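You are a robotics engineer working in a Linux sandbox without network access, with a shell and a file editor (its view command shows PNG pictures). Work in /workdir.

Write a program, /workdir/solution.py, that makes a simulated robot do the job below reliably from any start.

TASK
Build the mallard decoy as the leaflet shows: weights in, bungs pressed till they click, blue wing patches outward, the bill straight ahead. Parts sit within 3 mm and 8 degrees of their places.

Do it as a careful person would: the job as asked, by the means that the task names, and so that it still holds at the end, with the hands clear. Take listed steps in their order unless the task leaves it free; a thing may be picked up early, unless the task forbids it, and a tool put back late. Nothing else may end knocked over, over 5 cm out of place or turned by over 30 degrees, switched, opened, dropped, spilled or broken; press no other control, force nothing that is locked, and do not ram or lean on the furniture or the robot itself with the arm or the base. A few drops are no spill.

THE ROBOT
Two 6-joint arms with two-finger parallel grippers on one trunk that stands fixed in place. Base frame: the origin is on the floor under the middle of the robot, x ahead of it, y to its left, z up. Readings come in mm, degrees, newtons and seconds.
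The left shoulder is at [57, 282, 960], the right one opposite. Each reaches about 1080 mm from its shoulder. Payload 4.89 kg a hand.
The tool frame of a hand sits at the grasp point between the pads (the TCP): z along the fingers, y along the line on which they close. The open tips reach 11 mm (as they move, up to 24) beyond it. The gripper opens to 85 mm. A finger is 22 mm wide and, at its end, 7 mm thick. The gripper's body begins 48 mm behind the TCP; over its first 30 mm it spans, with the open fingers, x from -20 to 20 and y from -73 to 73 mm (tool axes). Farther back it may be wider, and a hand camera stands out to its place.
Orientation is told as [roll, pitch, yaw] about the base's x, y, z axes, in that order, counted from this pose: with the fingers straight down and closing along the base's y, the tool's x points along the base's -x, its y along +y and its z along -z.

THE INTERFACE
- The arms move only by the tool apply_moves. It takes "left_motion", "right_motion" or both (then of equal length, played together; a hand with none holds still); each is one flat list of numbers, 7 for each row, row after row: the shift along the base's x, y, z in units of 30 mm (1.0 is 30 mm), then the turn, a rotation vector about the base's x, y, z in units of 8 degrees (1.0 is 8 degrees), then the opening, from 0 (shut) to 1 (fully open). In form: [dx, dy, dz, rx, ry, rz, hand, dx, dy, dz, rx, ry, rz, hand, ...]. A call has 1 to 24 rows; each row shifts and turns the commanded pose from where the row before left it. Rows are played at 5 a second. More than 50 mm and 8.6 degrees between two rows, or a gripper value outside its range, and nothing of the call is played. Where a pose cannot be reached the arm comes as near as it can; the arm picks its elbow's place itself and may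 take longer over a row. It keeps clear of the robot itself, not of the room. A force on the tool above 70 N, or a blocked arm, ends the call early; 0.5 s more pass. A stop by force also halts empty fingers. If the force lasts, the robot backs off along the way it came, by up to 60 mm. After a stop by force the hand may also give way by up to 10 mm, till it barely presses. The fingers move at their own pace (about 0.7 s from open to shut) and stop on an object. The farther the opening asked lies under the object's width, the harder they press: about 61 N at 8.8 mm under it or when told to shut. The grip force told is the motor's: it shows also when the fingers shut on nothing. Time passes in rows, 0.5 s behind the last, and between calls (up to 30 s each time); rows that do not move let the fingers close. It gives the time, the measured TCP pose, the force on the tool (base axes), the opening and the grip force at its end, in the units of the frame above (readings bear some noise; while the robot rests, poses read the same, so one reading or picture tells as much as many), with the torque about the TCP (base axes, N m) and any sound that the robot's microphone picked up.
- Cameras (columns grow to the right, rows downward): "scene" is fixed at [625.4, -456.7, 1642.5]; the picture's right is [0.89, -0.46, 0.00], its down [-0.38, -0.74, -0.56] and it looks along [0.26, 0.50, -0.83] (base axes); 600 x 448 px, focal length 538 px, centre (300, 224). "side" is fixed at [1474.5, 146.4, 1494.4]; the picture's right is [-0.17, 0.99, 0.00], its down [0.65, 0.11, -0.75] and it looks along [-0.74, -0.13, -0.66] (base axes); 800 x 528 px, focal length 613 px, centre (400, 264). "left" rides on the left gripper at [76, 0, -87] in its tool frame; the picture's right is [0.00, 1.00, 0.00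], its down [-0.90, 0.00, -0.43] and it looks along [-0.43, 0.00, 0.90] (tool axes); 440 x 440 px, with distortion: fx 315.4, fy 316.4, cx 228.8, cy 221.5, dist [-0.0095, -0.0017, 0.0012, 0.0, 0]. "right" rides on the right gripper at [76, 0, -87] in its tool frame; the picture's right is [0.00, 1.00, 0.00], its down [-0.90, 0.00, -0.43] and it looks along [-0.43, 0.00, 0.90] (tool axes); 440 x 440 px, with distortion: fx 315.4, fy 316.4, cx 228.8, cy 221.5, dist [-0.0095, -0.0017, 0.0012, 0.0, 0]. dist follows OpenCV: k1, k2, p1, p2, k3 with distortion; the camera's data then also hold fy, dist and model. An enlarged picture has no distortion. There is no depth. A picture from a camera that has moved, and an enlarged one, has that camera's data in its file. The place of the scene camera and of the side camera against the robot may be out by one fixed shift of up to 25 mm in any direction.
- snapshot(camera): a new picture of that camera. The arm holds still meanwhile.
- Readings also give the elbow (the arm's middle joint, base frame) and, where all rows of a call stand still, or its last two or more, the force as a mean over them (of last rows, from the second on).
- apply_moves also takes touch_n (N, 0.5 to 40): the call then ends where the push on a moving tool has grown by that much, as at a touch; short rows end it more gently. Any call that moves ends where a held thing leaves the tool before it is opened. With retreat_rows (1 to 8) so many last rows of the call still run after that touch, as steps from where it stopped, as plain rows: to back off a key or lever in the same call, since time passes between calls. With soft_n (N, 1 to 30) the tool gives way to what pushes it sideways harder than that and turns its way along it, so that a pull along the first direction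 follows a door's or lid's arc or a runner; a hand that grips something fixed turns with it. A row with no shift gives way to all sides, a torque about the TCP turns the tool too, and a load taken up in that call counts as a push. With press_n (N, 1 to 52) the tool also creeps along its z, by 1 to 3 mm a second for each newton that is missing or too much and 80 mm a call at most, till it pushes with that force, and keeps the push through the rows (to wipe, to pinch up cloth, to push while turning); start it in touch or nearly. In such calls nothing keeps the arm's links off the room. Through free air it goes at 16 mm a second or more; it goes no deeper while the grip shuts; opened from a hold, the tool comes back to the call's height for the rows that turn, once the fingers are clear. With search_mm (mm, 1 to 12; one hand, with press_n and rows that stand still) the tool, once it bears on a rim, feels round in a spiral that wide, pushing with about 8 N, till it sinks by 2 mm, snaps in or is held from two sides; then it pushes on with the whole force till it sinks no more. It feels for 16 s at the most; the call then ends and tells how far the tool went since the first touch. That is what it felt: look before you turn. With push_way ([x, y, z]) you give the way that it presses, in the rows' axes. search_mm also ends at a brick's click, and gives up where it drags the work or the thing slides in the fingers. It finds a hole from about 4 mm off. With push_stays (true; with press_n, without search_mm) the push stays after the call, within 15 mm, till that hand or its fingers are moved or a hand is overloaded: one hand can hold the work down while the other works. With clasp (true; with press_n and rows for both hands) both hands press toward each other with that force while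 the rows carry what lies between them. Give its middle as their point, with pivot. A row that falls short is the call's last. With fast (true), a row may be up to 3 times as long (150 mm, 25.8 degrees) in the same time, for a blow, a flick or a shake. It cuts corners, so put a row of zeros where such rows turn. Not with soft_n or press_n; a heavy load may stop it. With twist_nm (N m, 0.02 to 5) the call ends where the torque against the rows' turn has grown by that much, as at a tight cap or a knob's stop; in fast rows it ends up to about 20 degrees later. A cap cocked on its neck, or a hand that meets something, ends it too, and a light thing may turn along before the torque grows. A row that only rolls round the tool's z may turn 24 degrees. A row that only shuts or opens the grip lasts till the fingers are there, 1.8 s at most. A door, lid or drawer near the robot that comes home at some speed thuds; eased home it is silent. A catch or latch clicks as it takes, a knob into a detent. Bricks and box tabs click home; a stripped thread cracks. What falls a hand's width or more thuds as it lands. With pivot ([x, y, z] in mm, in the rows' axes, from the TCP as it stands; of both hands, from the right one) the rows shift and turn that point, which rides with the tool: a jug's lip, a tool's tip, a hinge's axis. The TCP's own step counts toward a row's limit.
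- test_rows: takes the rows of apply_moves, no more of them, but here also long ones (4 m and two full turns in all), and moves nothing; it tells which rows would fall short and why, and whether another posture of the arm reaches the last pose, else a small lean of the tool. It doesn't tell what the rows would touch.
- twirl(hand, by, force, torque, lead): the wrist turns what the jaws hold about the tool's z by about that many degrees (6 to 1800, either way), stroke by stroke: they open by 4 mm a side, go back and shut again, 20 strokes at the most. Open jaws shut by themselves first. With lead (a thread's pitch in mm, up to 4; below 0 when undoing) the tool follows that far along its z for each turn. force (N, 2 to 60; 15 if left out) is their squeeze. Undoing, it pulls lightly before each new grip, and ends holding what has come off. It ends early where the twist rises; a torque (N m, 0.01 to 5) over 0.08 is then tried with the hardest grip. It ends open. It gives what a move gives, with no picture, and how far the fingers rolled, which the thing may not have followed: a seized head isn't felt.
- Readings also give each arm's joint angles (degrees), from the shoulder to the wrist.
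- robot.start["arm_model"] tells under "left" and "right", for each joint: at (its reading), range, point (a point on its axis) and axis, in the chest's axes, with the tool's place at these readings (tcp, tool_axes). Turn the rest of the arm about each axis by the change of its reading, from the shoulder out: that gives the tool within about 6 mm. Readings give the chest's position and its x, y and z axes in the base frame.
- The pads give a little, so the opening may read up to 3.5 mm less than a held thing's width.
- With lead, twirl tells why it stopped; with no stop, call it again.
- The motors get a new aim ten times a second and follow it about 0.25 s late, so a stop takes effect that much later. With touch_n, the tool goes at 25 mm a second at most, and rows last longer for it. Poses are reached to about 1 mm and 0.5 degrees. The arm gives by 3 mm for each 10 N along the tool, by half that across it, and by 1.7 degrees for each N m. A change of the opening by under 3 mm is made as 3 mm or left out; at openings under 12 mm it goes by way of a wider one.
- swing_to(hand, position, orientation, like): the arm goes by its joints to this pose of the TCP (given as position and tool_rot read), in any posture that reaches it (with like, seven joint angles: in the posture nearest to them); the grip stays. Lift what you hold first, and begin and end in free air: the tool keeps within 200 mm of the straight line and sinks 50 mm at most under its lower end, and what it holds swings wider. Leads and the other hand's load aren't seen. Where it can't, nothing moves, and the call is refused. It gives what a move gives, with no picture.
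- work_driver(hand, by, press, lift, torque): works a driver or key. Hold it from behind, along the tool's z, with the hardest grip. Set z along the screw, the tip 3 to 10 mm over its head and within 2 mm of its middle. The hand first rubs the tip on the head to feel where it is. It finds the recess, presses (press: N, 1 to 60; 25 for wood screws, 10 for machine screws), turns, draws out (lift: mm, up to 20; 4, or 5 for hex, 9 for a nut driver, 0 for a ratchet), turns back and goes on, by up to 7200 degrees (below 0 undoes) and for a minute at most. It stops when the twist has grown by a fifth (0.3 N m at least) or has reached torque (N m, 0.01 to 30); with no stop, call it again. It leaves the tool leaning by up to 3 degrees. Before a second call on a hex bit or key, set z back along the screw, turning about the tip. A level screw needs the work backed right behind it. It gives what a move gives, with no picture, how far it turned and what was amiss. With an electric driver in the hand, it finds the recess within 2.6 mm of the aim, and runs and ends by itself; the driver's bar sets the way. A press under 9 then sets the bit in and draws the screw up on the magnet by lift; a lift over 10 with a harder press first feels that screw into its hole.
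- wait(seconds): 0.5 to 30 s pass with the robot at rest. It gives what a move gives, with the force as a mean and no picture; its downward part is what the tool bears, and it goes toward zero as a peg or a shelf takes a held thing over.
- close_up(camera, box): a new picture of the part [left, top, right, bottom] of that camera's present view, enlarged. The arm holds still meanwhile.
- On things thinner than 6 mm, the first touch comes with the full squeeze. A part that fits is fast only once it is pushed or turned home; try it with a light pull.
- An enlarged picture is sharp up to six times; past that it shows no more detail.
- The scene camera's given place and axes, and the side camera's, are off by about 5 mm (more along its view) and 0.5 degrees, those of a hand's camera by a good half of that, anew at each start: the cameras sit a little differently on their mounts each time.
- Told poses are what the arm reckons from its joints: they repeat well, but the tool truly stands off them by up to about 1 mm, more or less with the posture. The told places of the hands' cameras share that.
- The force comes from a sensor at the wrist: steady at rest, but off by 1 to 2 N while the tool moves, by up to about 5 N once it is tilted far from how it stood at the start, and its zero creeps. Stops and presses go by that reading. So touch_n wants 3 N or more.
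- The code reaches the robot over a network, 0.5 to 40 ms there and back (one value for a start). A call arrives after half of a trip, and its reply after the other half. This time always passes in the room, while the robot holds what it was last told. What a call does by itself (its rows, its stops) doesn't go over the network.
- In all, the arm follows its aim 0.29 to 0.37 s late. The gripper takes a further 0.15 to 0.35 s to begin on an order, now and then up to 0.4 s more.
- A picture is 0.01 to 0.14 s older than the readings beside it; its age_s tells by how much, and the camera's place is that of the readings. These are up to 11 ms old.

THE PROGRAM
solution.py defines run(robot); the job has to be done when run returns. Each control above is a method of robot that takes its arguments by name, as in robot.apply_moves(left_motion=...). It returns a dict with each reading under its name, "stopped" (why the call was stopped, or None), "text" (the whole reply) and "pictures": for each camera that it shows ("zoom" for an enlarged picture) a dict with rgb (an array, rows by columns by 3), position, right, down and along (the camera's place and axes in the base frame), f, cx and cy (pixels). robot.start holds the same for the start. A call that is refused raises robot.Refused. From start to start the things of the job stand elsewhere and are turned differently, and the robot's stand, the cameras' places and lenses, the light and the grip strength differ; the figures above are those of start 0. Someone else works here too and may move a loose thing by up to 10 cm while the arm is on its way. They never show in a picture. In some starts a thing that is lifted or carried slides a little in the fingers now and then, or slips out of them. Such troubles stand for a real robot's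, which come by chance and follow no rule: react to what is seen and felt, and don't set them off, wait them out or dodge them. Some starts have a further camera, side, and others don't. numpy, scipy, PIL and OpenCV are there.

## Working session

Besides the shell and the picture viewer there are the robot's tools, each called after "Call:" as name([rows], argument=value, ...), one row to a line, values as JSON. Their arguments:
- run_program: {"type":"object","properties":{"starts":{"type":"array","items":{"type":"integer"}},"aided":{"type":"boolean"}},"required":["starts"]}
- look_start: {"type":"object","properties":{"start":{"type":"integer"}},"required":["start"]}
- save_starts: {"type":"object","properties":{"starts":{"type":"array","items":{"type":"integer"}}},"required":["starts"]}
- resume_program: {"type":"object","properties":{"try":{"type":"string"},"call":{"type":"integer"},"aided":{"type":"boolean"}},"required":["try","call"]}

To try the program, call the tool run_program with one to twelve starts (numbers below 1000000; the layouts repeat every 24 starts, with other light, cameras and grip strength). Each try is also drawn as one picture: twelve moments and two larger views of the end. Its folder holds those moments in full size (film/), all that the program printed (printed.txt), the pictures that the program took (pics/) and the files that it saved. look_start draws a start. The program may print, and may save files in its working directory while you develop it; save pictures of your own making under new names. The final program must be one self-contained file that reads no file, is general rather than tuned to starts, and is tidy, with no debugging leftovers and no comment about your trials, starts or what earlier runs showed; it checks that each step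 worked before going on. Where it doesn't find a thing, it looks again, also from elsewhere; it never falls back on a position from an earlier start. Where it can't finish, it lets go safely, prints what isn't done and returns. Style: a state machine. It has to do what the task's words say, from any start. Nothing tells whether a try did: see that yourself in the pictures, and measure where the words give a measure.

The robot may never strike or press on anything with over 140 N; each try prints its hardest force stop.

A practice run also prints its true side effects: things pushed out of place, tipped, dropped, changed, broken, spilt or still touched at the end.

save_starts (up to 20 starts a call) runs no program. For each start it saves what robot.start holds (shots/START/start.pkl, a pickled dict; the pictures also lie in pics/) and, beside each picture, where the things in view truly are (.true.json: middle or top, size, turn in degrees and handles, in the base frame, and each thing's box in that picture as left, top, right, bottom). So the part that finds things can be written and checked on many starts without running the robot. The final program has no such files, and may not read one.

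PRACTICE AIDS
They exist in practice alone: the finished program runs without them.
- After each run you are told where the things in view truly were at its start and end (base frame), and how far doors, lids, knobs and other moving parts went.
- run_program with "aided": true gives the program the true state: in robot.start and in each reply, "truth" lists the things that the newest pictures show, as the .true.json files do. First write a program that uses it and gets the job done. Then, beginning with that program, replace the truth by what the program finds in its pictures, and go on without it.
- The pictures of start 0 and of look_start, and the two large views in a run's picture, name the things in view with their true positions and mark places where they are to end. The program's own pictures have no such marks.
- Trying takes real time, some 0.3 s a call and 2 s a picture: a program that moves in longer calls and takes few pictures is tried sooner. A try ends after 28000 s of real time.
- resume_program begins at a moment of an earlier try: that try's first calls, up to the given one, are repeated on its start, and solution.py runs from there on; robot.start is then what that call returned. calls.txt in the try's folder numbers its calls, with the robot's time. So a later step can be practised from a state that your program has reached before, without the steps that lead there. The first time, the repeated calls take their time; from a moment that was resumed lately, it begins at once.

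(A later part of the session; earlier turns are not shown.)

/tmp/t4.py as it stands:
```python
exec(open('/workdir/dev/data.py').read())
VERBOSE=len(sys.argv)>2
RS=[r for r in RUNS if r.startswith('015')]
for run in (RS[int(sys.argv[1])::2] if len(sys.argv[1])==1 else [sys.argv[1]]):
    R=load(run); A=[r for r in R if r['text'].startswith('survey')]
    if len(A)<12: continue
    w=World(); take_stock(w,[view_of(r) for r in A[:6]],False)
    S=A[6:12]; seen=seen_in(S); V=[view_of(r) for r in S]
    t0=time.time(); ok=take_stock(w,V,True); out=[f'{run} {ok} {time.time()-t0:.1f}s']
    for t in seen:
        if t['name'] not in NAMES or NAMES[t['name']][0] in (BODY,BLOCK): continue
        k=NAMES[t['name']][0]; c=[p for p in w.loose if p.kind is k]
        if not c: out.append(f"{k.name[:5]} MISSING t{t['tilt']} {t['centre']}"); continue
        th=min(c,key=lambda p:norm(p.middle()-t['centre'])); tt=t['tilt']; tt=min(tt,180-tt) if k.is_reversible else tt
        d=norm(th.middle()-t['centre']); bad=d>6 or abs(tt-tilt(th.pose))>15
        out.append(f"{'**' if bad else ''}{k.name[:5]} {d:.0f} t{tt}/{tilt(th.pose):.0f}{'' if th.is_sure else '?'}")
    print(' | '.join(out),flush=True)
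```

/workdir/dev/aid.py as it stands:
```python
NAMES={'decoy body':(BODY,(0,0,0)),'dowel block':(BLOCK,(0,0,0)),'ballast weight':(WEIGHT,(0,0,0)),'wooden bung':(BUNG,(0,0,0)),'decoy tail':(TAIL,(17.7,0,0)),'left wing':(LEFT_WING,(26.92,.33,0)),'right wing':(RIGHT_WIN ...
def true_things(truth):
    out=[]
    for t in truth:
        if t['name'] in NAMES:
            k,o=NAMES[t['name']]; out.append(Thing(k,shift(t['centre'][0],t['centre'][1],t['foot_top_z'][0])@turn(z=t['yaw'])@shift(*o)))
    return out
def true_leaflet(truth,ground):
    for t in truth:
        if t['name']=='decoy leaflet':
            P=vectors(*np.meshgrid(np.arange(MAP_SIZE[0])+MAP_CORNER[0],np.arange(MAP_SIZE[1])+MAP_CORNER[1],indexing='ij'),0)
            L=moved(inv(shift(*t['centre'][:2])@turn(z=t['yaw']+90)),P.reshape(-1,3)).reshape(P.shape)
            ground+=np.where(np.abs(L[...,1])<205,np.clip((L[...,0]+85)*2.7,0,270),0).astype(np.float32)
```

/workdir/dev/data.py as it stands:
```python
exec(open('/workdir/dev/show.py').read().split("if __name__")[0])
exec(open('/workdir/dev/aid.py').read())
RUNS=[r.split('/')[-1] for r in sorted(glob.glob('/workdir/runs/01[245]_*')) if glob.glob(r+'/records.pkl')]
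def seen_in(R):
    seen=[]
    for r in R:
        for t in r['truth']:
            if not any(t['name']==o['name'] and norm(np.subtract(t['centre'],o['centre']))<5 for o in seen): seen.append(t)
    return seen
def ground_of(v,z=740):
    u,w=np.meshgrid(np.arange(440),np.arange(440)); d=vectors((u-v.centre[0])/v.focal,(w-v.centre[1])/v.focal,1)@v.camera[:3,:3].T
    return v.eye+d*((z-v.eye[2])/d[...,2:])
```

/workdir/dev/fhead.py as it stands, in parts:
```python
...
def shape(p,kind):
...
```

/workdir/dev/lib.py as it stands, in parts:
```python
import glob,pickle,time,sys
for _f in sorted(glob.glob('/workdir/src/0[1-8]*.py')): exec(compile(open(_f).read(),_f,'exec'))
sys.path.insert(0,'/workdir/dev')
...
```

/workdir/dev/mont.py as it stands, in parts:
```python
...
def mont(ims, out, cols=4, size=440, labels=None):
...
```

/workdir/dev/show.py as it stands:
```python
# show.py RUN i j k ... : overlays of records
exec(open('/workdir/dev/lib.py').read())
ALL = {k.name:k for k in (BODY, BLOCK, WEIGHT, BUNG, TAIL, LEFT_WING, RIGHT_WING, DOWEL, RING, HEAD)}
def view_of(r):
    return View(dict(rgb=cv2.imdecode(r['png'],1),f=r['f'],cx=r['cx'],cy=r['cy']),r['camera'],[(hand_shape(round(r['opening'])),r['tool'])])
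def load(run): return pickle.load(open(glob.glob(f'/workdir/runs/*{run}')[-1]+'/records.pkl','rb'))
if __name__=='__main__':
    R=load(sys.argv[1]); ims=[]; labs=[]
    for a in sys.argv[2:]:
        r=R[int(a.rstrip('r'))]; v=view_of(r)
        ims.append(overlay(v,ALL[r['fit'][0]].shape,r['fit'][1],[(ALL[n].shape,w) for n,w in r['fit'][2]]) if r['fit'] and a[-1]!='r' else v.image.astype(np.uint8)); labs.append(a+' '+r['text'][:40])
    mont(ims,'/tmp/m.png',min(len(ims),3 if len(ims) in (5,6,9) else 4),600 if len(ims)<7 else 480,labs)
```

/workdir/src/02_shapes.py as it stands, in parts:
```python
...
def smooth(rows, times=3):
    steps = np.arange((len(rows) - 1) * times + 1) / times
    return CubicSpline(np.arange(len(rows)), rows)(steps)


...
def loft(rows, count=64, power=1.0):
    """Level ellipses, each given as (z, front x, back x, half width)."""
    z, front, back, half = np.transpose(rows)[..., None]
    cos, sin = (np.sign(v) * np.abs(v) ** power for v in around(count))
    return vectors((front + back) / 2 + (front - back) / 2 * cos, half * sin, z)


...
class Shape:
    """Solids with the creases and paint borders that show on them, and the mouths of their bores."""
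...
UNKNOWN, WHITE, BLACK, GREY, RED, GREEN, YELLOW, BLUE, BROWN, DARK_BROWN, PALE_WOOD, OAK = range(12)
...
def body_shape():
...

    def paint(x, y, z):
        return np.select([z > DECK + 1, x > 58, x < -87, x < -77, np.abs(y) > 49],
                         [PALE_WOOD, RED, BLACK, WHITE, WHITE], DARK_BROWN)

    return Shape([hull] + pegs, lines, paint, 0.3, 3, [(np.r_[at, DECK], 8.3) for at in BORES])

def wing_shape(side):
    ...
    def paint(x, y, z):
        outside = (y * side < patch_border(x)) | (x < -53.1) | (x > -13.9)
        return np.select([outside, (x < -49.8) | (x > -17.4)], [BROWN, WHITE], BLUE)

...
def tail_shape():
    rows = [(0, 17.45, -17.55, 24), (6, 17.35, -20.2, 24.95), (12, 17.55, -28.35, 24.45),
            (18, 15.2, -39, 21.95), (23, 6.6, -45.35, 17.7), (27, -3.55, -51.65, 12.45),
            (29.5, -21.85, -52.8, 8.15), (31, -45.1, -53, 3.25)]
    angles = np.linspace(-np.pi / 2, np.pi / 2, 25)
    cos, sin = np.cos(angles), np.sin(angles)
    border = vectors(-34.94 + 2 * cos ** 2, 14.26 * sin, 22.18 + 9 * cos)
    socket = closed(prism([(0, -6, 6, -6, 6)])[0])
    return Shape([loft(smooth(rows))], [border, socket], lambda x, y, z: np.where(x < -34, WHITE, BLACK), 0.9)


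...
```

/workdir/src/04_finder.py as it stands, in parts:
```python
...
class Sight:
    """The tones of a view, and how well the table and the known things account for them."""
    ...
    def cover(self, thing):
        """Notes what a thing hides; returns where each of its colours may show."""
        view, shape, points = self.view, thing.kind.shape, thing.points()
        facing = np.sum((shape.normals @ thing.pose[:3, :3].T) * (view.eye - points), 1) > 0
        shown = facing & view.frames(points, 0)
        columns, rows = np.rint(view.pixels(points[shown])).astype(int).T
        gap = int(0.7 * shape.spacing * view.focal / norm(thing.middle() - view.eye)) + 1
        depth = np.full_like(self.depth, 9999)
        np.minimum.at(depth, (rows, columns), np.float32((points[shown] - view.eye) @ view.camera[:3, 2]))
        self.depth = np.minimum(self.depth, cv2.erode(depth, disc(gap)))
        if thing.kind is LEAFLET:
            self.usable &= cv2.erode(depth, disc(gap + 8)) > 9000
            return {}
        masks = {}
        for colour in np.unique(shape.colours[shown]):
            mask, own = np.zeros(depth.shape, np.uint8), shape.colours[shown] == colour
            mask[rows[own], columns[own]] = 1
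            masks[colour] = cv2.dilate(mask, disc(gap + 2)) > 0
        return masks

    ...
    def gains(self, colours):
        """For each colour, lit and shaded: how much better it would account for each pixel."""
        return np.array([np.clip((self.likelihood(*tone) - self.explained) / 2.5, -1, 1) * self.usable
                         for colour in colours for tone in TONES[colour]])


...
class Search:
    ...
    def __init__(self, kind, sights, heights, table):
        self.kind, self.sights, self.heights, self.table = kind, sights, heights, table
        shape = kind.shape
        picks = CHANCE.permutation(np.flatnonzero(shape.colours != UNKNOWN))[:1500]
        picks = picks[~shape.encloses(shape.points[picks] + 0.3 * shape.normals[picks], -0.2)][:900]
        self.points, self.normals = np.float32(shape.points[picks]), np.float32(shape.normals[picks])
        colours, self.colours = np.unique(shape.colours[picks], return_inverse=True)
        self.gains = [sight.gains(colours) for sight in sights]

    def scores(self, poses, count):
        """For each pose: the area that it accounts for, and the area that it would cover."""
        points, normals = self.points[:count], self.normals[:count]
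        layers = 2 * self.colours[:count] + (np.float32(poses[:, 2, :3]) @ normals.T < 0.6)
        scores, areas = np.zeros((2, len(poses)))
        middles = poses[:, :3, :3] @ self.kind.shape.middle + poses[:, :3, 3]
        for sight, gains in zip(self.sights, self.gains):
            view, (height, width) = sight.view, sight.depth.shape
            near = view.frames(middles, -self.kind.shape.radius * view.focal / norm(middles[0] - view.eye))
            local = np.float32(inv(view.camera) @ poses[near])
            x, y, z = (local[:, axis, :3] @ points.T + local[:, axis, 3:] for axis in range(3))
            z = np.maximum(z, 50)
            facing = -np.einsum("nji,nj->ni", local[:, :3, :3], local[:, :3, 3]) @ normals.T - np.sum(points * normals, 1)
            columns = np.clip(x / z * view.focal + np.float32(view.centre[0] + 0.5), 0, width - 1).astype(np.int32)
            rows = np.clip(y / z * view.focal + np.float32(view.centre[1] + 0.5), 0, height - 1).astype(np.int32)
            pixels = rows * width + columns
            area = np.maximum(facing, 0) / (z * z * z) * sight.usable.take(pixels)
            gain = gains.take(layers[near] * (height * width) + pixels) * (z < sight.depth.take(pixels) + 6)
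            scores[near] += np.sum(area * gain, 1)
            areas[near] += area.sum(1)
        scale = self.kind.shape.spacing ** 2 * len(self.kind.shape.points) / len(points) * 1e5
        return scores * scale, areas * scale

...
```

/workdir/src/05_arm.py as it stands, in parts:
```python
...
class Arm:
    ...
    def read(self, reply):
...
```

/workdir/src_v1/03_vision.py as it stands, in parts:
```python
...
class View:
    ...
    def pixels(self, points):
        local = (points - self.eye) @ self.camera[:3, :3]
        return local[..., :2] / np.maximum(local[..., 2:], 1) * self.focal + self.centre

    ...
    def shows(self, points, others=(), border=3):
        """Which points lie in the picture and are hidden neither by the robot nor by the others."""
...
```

```bash
cd /workdir && cat > /tmp/t5.py <<'E'
exec(open('/workdir/dev/data.py').read())
ims=[];labs=[]
for run in [r for r in RUNS if r.startswith('015')]:
    R=load(run); A=[r for r in R if r['text'].startswith('survey')]
    if len(A)<12: continue
    S=A[6:12]; seen=seen_in(S); V=[view_of(r) for r in S]
    for t in seen:
        if 'wing' in t['name'] and t['tilt']>90:
            c=np.array(t['centre']); vs=[v for v in V if v.shows(c[None]+[[0,0,0],[40,40,0],[-40,-40,0],[40,-40,0],[-40,40,0]]).all()]
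            if not vs: continue
            v=min(vs,key=lambda v:norm(v.pixels(c)-220)); s=Sight(v,740); g=s.gains([BROWN,BLUE,WHITE,DARK_BROWN]); u=v.pixels(c).astype(int); u=np.clip(u,60,379)
            crop=lambda a:a[u[1]-60:u[1]+60,u[0]-60:u[0]+60]
            ims+=[crop(v.image).astype(np.uint8),np.uint8((np.stack([crop(g[0:2].max(0)),crop(g[6:8].max(0)),crop(g[2:4].max(0))],-1)+1)*127)]; labs+=[f"{run[-2:]} {t['name']} {t['tilt']}",'']
            m=s.tone[u[1]-12:u[1]+12,u[0]-12:u[0]+12].reshape(-1,3); m=m[(m[:,1]<.15)&(m[:,0]<-.015)]
            print(run,t['name'],t['tilt'],np.round(np.median(m,0)*100,1),np.round(m.std(0)*100,1))
mont(ims,'/tmp/m.png',6,300,labs)
E
OMP_NUM_THREADS=1 python3 /tmp/t5.py
```

```text
015_start30 left wing 161 [-2.3  1.4 -8.1] [1.7 2.5 6.4]
015_start31 right wing 162 [-5.4  6.1 -4.8] [1.3 2.1 9.4]
015_start32 right wing 162 [-4.2  5.  -1.9] [ 2.   3.2 17.7]
015_start34 left wing 154 [-5.4  6.3  2.4] [ 2.   3.1 18.2]
015_start34 right wing 166 [-6.   7.1 16.6] [1.2 1.7 7.3]
015_start36 left wing 154 [-6.   6.1 -4.1] [ 2.   2.9 11.2]
015_start37 left wing 161 [-3.3  4.6 -8. ] [ 1.   1.9 18.6]
015_start37 right wing 169 [-5.7  7.   6. ] [1.4 2.1 8.9]
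015_start40 right wing 162 [ -4.2   4.6 -10.9] [ 1.6  2.6 10.3]
015_start41 right wing 162 [-6.7  8.2  7.6] [ 1.6  2.8 12.6]
015_start42 left wing 161 [-3.6  4.9 -4. ] [1.  1.7 5.2]
```

View /tmp/m.png

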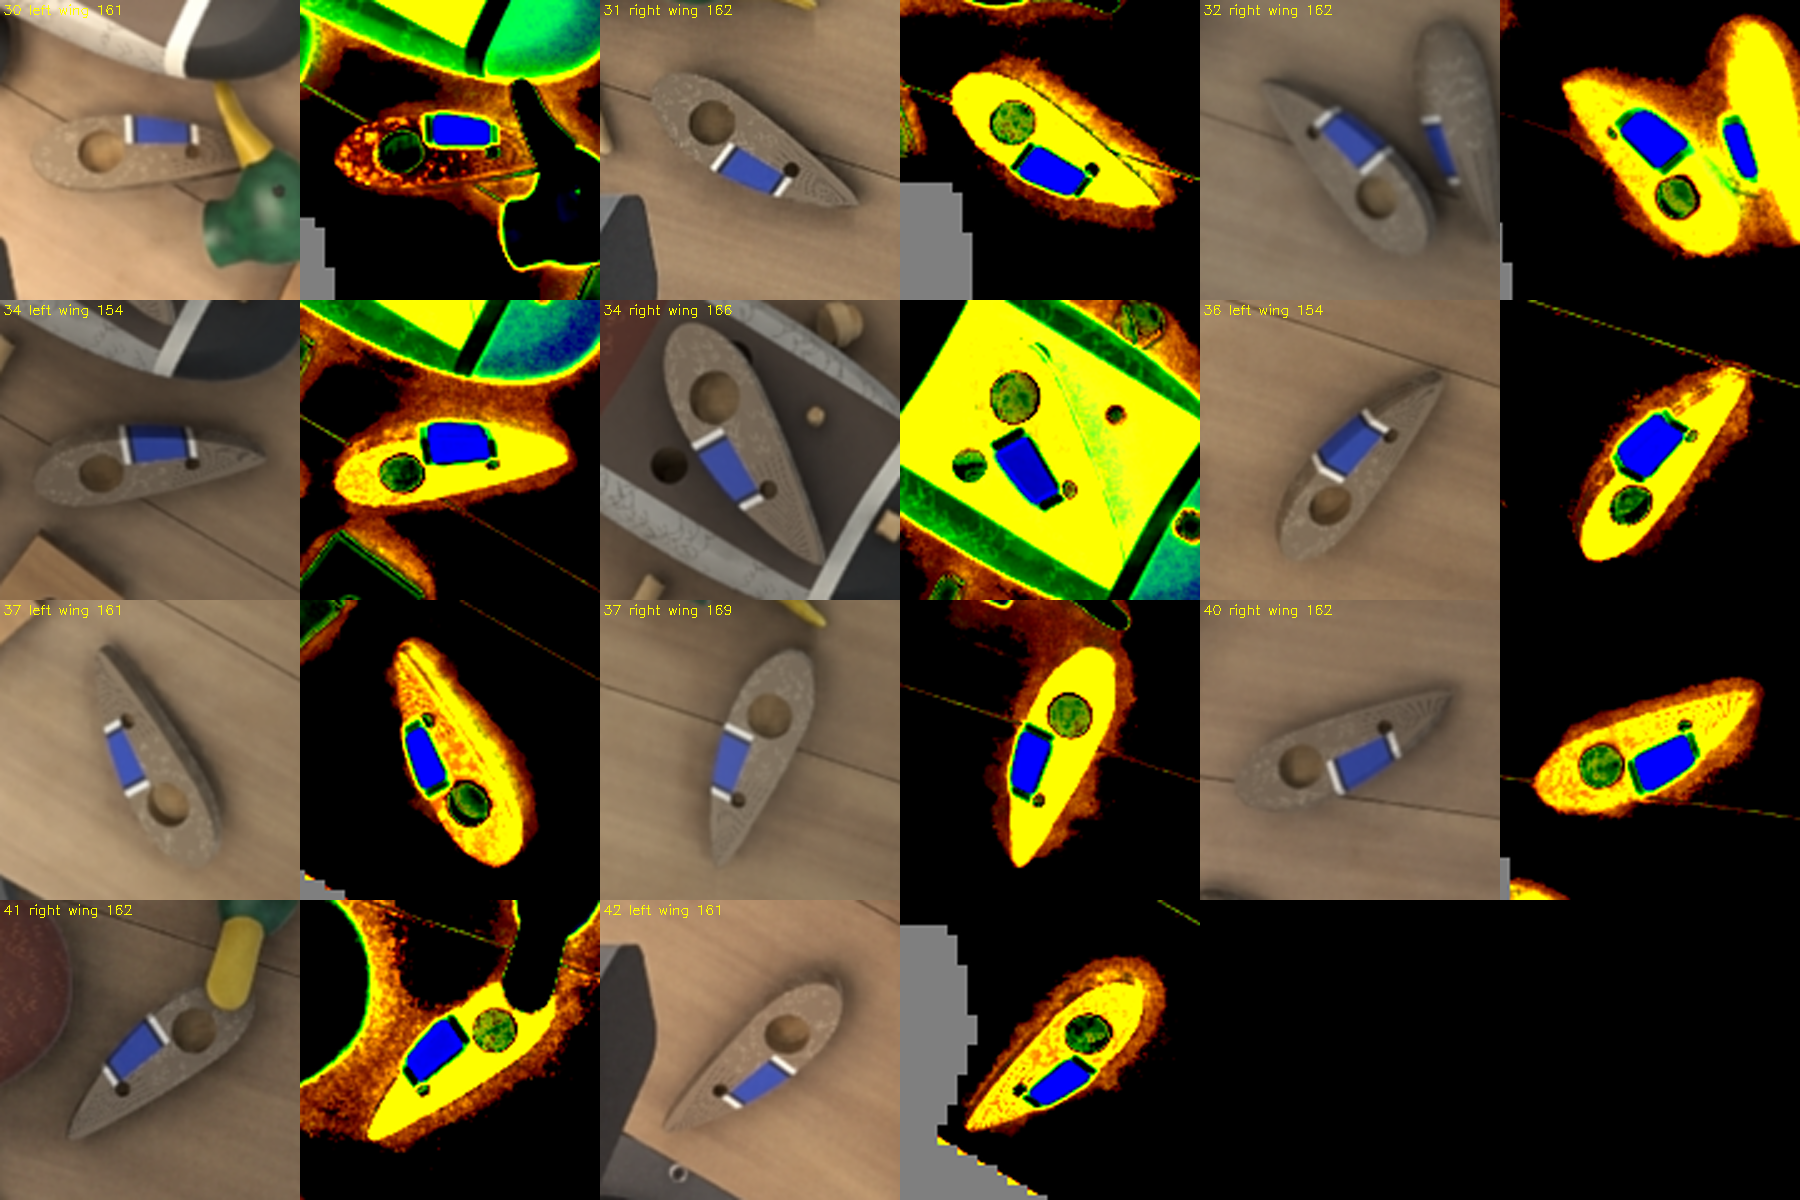

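```bash
cd /workdir && cat >> dev/sub.py <<'E'
def sub(path, a, b):
    path=path if path.startswith('/') else __import__('glob').glob('/workdir/src/'+path+'_*.py')[0]
    s=open(path).read(); assert s.count(a)==1,(path,a,s.count(a)); open(path,'w').write(s.replace(a,b))
E
python3 - <<'E'
exec(open('/workdir/dev/sub.py').read())
sub('02',"""        return np.select([outside, (x < -49.8) | (x > -17.4)], [BROWN, WHITE], BLUE)""",
"""        socket = (z < 0.1) & (np.hypot(x, y) < 13)
        return np.select([socket, outside, (x < -49.8) | (x > -17.4)], [UNKNOWN, BROWN, WHITE], BLUE)""")
sub('02',"""    return Shape([loft(smooth(rows))], [border, socket], lambda x, y, z: np.where(x < -34, WHITE, BLACK), 0.9)""",
"""
    def paint(x, y, z):
        return np.select([(z < 0.1) & (np.hypot(x, y) < 8), x < -34], [UNKNOWN, WHITE], BLACK)

    return Shape([loft(smooth(rows))], [border, socket], paint, 0.9)""")
sub('04',"""        self.gains = [sight.gains(colours) for sight in sights]
""","""        self.rarity = np.float32(np.minimum(len(picks) / np.bincount(self.colours), 12) ** 0.5)[self.colours]
        self.gains = [sight.gains(colours) for sight in sights]
""")
sub('04',"""* sight.usable.take(pixels)
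""","""* sight.usable.take(pixels) * self.rarity[:count]
""")
sub('04',"for colour in np.unique(shape.colours[shown]):","for colour in np.setdiff1d(shape.colours[shown], UNKNOWN):")
E
export OMP_NUM_THREADS=1; (python3 /tmp/t4.py 0 > /tmp/a0.txt 2>&1 &  python3 /tmp/t4.py 1 > /tmp/a1.txt 2>&1; wait); cat /tmp/a0.txt /tmp/a1.txt
```

```text
015_start30 False 11.7s | weigh 1 t90/90? | left  MISSING t161 [805.0, -1.0, 750.0] | weigh 2 t0/9? | right 2 t0/0 | tail 2 t39/48? | dowel 2 t0/0 | ring 4 t0/9? | head 3 t75/77? | **bung 4 t70/117? | **bung 4 t70/36?
015_start32 True 12.0s | weigh 2 t90/89? | **left  64 t0/29? | weigh 1 t0/3? | **right 63 t162/0 | **tail 25 t170/45? | dowel 2 t0/0? | ring 2 t0/0 | head 5 t107/103? | **bung 4 t90/113? | **bung 4 t0/165?
015_start35 True 12.1s | weigh 0 t0/0 | left  2 t0/0 | weigh 1 t0/1? | right 1 t0/0 | tail 1 t0/0 | dowel 3 t90/89? | ring 2 t0/1? | **head 5 t18/149? | bung 2 t70/59? | **bung 5 t70/126?
015_start37 True 11.2s | weigh 2 t0/0 | **left  187 t161/16? | weigh 1 t0/0 | **right 184 t169/0 | **tail 2 t170/35? | dowel 1 t90/90? | ring 1 t0/0 | **head 4 t83/105? | **bung 14 t90/115? | **bung 3 t180/66?
015_start40 True 11.1s | weigh 1 t90/84? | left  4 t0/0 | weigh 2 t0/0 | **right 5 t162/127? | **tail 3 t171/36? | dowel 2 t90/90? | ring 1 t0/5? | head 3 t83/94? | **bung 2 t90/126? | bung 1 t180/169?
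015_start42 True 12.2s | **weigh 354 t0/0 | **left  13 t161/124? | weigh 1 t0/0 | right 3 t0/0 | tail 2 t0/0 | dowel 1 t0/0 | **ring 3 t0/53? | **head 5 t83/109? | bung 2 t180/170? | **bung 1 t70/165?
015_start31 True 12.7s | weigh 0 t90/90? | **left  290 t14/31? | weigh 1 t0/0 | **right 272 t162/59? | tail 2 t0/0 | dowel 3 t90/86? | **ring 3 t0/53? | **head 6 t83/103? | **bung 7 t180/119? | **bung 7 t180/124?
015_start34 False 11.6s | weigh 4 t90/84? | left  MISSING t154 [821.0, -96.0, 753.0] | weigh 4 t0/2? | **right 140 t166/35? | tail 2 t0/0 | dowel 4 t90/88? | ring 5 t0/5? | **head 7 t83/121? | **bung 4 t70/53? | **bung 7 t70/125?
015_start36 False 11.9s | weigh 2 t90/81? | left  3 t154/143? | weigh 3 t0/6? | right 2 t0/0 | tail 3 t39/35? | dowel 3 t90/85? | ring 2 t0/5? | **head 8 t83/86? | **bung 5 t0/161? | **bung 402 t180/161?
015_start39 True 13.0s
015_start41 True 13.0s | weigh 2 t90/89? | left  2 t0/0 | weigh 2 t0/0 | right 5 t162/152? | tail 1 t0/0 | dowel 4 t90/89? | **ring 5 t0/53? | head 1 t165/163? | **bung 8 t180/119? | **bung 7 t0/126?
015_start43 True 11.9s | **weigh 4 t67/84? | left  2 t0/8? | weigh 3 t0/0 | right 3 t0/0 | **tail 2 t170/32? | dowel 2 t0/0 | ring 0 t0/2? | **head 2 t83/104? | bung 1 t180/174? | **bung 3 t90/127?
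```

```bash
cd /workdir && for k in weight bung tail "left wing" dowel ring head; do echo -n "$k: "; cat runs/01[24]*/printed.txt | awk -v k="$k" '/^== /{cur=$0} /load: snug/{ if (index(cur,k)) print $4}' | sort -n | head -6 | tr '\n' ' '; echo -n " fetch: "; cat runs/01[24]*/printed.txt | awk -v k="$k" '/^== /{cur=$0} /fetch:/{ if (index(cur,k)) print $3}' | sort -n | head -4 | tr '\n' ' ';  echo -n " seated: "; cat runs/01[24]*/printed.txt | awk -v k="$k" '/^== /{cur=$0} /seated:/{ if (index(cur,k)) print $3}' | sort -n | head -4 | tr '\n' ' '; echo; done; grep -h "body:" runs/01[24]*/printed.txt | awk '{print $3}' | sort -n | head -8 | tr '\n' ' '; sed -n 1,200p runs/014_start2/printed.txt | grep -A22 "== SEAT bung" | head -50 | cut -c1-190
```

```text
weight: 0.54 0.54 0.57 0.59 0.60 0.62  fetch: 0.85 0.90 0.91 0.91  seated: 0.51 0.52 0.53 0.55 
bung: 0.23 0.33 0.59 0.77 0.78 0.80  fetch: 0.90 0.92 0.92 0.93  seated: 0.75 0.81 0.82 0.83 
tail: 0.09 0.55 0.70 0.74 0.75 0.79  fetch: 0.62 0.72 0.76 0.98  seated: 0.73 0.81 0.88 
left wing: 0.79 0.79 0.81 0.82 0.83 0.83  fetch: 0.70 0.70 0.78 0.80  seated: 0.76 0.85 0.85 
dowel: 0.15 0.34 0.61 0.64 0.67 0.75  fetch: 0.92 0.92 0.93 0.93  seated: 0.69 0.84 0.90 
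ring: 0.59 0.77 0.79 0.80 0.80 0.80  fetch: 0.91 0.94 0.96 0.97  seated: 0.65 0.86 
head: 0.28 0.33 0.34 0.35 0.47 0.51  fetch: 0.82 0.83 0.83 0.86  seated: 0.89 
0.05 0.05 0.19 0.32 0.50 0.56 0.59 0.60 == SEAT bung   [call 77 t 129.0 cpu 11]
    over: [ 0.72 -0.25  2.9  -0.34 -0.38 59.68]
    seat: touched True height -2.80 want -9.0 F [-0.6 -1.2  0.7]
    press 12: F [-0.4  0.3 11.2] above floor -0.8 None
    press 24: F [-2.  -0.8 19.4] above floor inf None
      ~~ heard: snap
    press 32: F [-2.6  0.2 30.6] above floor inf None
    #32 load: snug 0.91 [-0.15 -0.02 -0.21  0.16 -0.04 -0.06] slid 0.92 [-0.04 -0.03 -0.38  0.15  0.08 -0.02] n 223
    #33 body: 0.98 n 167 [ 0.37 -0.18  0.09 -0.01 -0.01 -0.11]
    seated at [ 0.29  0.15 -9.13 -0.02 -0.43 59.79]
== CHECK bung   [call 87 t 146.4 cpu 11]
    #34 body: 0.94 n 337 [ 0.14 -0.17  0.03 -0.01 -0.01 -0.2 ]
    #35 seated: 0.84 n 197 [-0.14 -0.09  0.53  0.07 -0.01 -0.  ]
== PLAN bung   [call 88 t 146.4 cpu 11]
    plan left final True cost 0.0 part [917. 359. 740.   0.   0.  84.] grip [-0.    0.   34.97  0.    0.    0.  ]
== FETCH bung   [call 88 t 146.4 cpu 12]
    #36 fetch: 0.99 n 373 [ 0.38  0.71  0.13  0.01  0.03 -0.  ]
== GRASP bung   [call 91 t 154.5 cpu 13]
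    at grasp: off [ 0.67 -0.03  0.4  -0.09 -0.03 -0.2 ] force [-0.4 -1.3  0.6]
    shut: 24.0 of 23.8 force [-0.5 -1.1  1.1] [ 0.67 -0.03  0.3  -0.09 -0.03 -0.2 ]
== CARRY bung   [call 94 t 161.5 cpu 13]
    #37 load: snug 0.88 [-0.26 -0.    0.16 -0.1  -0.04 -0.05] slid 0.90 [-0.34  0.    0.27 -0.11 -0.11  0.11] n 319
    carried: None 24.0
--
== SEAT bung   [call 100 t 171.9 cpu 14]
    over: [ 0.24  0.08  3.12  0.13  0.07 -0.13]
    seat: touched True height -2.68 want -9.0 F [ 0.5 -1.7  0.8]
    press 12: F [ 1.7 -2.4  9.9] above floor -0.8 None
      ~~ heard: snap
    press 24: F [-1.7 -1.1 19.3] above floor inf None
    #42 load: snug 0.89 [ 0.14  0.01 -0.21 -0.14  0.04 -0.05] slid 0.90 [ 0.29  0.01 -0.43 -0.2   0.23 -0.23] n 270
    #43 body: 1.00 n 134 [ 0.12 -0.25  0.26  0.03 -0.01 -0.05]
    seated at [-0.12  0.06 -8.06  0.38 -0.33 -0.02]
== CHECK bung   [call 109 t 187.6 cpu 14]
    #44 body: 0.91 n 430 [ 0.11  0.04  0.41  0.05 -0.    0.04]
    #45 seated: 0.82 n 237 [-0.33  0.07  1.27  0.38 -0.1   0.  ]
== PLAN tail   [call 110 t 187.6 cpu 14]
    plan left final True cost 0.0 part [ 789.24  366.26  740.     -0.     -0.   -109.  ] grip [ -2.5    0.01  23.48   0.     0.   180.  ]
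== FETCH tail   [call 110 t 187.6 cpu 16]
    #46 fetch: 1.00 n 174 [ 0.1  -0.03 -0.11  0.    0.03 -0.24]
== GRASP tail   [call 113 t 197.7 cpu 16]
    at grasp: off [-0.23  0.18  0.17 -0.2   0.03  0.16] force [-0.8 -1.5  1.3]
    shut: 49.6 of 49.6 force [-0.5 -1.2  3.3] [-0.23  0.18 -0.03 -0.1   0.03  0.16]
== CARRY tail   [call 116 t 205.2 cpu 16]
    #47 load: snug 0.96 [-0.18  0.17  0.14 -0.03  0.24 -0.13] slid 0.96 [-0.22  0.19  0.21 -0.09  0.13 -0.12] n 141
    carried: None 49.6
== ALIGN tail   [call 118 t 208.5 cpu 17]
```

```bash
cd /workdir && for r in runs/01[24]*; do awk -v r=$r '/^== /{cur=$0} /load: snug/{ if ($4<0.55) print r, cur, $0} /body:/{ if ($3<0.62) print r,cur,$0}' $r/printed.txt; done | sed 's/\[call[^]]*\]//' | cut -c6-220; grep -h "!! stopped" runs/01[24]*/printed.txt | cut -c1-200 | sort | uniq -c
```

```text
012_start14 == SEAT weight        #20 load: snug 0.54 [ 0.02 -0.03 -0.09  0.15 -0.16 -0.18] slid 0.54 [ 0.18 -0.02 -0.29  0.1  -0.12 -0.3 ] n 226
012_start4 == SEAT weight        #22 load: snug 0.54 [ 0.03  0.01 -0.03 -0.08  0.04  0.08] slid 0.54 [ 0.23  0.   -0.27 -0.08  0.18  0.24] n 215
012_start4 == SEAT bung        #40 load: snug 0.33 [-1.22  0.32 -1.05 -0.19 -0.96  0.35] slid 0.75 [-0.08 -0.17 -4.04 -0.33  6.57  0.63] n 351
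012_start4 == ALIGN ring        #84 body: 0.60 n 144 [-1.22  0.47  0.21  0.01 -0.    0.99]
012_start4 == ALIGN head        #96 load: snug 0.47 [ 0.    0.15  0.21 -0.07 -0.01  0.41] slid 0.73 [ 0.2   0.04  0.87 -0.52 14.36  0.04] n 132
012_start4 == SEAT head        #100 load: snug 0.28 [ 0.02 -0.07 -0.   -0.33 -0.01  0.79] slid 0.83 [-0.46  0.03  0.61  1.61 14.47 -0.65] n 111
012_start4 == SEAT head        #109 load: snug 0.35 [-0.29 -0.05 -0.2  -0.15  0.35  0.27] slid 0.81 [ 0.19  0.09 -0.49  1.79 13.53 -0.23] n 116
012_start4 == SEAT head        #110 body: 0.50 n 24 [-0.2  -0.08 -0.11 -0.   -0.    0.  ]
012_start4 == SEAT head        #119 body: 0.56 n 25 [-0.04  0.02 -0.16  0.    0.   -0.01]
012_start4 == SEAT head        #127 load: snug 0.51 [-0.15 -0.05 -0.13  0.28  0.12 -0.56] slid 0.66 [-0.17 -0.07  0.03  1.08  8.6  -0.92] n 133
012_start4 == SEAT head        #128 body: 0.19 n 21 [-0.08  0.03 -0.06  0.   -0.   -0.  ]
012_start4 == SEAT head        #136 load: snug 0.34 [ 0.12 -0.07  0.08  0.16  0.08 -0.04] slid 0.59 [-0.33  0.39  0.21 -0.89 12.18 -0.94] n 153
012_start4 == SEAT head        #137 body: 0.05 n 20 [-0.1   0.02 -0.1   0.   -0.   -0.  ]
012_start4 == SEAT head        #145 load: snug 0.33 [ 0.21  0.09 -0.11  0.24  0.63  0.03] slid 0.68 [-0.7  -0.45  0.1   2.38  3.91 -1.09] n 155
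012_start4 == SEAT head        #146 body: 0.05 n 21 [-0.07 -0.01 -0.08 -0.   -0.    0.  ]
012_start5 == SEAT bung        #29 load: snug 0.23 [-0.7  -0.28 -0.42  0.13  0.55 -0.07] slid 0.81 [ 0.42  0.04 -5.41 -0.27  4.67 -0.11] n 402
012_start5 == CHECK ring        #88 body: 0.59 n 139 [-1.2  -0.53  0.98  0.02  0.01  0.04]
014_start0 == CARRY tail        #47 load: snug 0.09 [ 0.06  0.01 -0.05 -0.02 -0.01  0.01] slid 0.94 [-1.17 -0.35  4.56  0.07 29.07 -0.19] n 143
014_start2 == SEAT dowel        #97 load: snug 0.15 [-0.06 -0.04 -0.05 -0.02  0.03 -0.01] slid 0.82 [-4.55  0.04 -5.85  0.19 -1.08  0.14] n 76
014_start3 == SEAT dowel        #82 load: snug 0.34 [ 0.35 -0.04  0.29 -0.06 -0.18 -0.  ] slid 0.71 [-3.63 -0.07 -5.61 -0.23 -1.36  0.11] n 87
014_start3 == ALIGN head        #102 body: 0.32 n 28 [-5.24 -0.13  0.01 -0.    0.   -0.26]
      1       !! stopped: stopped in row 18 (left hand): the held thing left the tool; the commanded pose is now the measured one
      1       !! stopped: stopped in row 3 (right hand): the held thing left the tool; the commanded pose is now the measured one
      1       !! stopped: stopped in row 7 (left hand): the held thing left the tool; the commanded pose is now the measured one
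```

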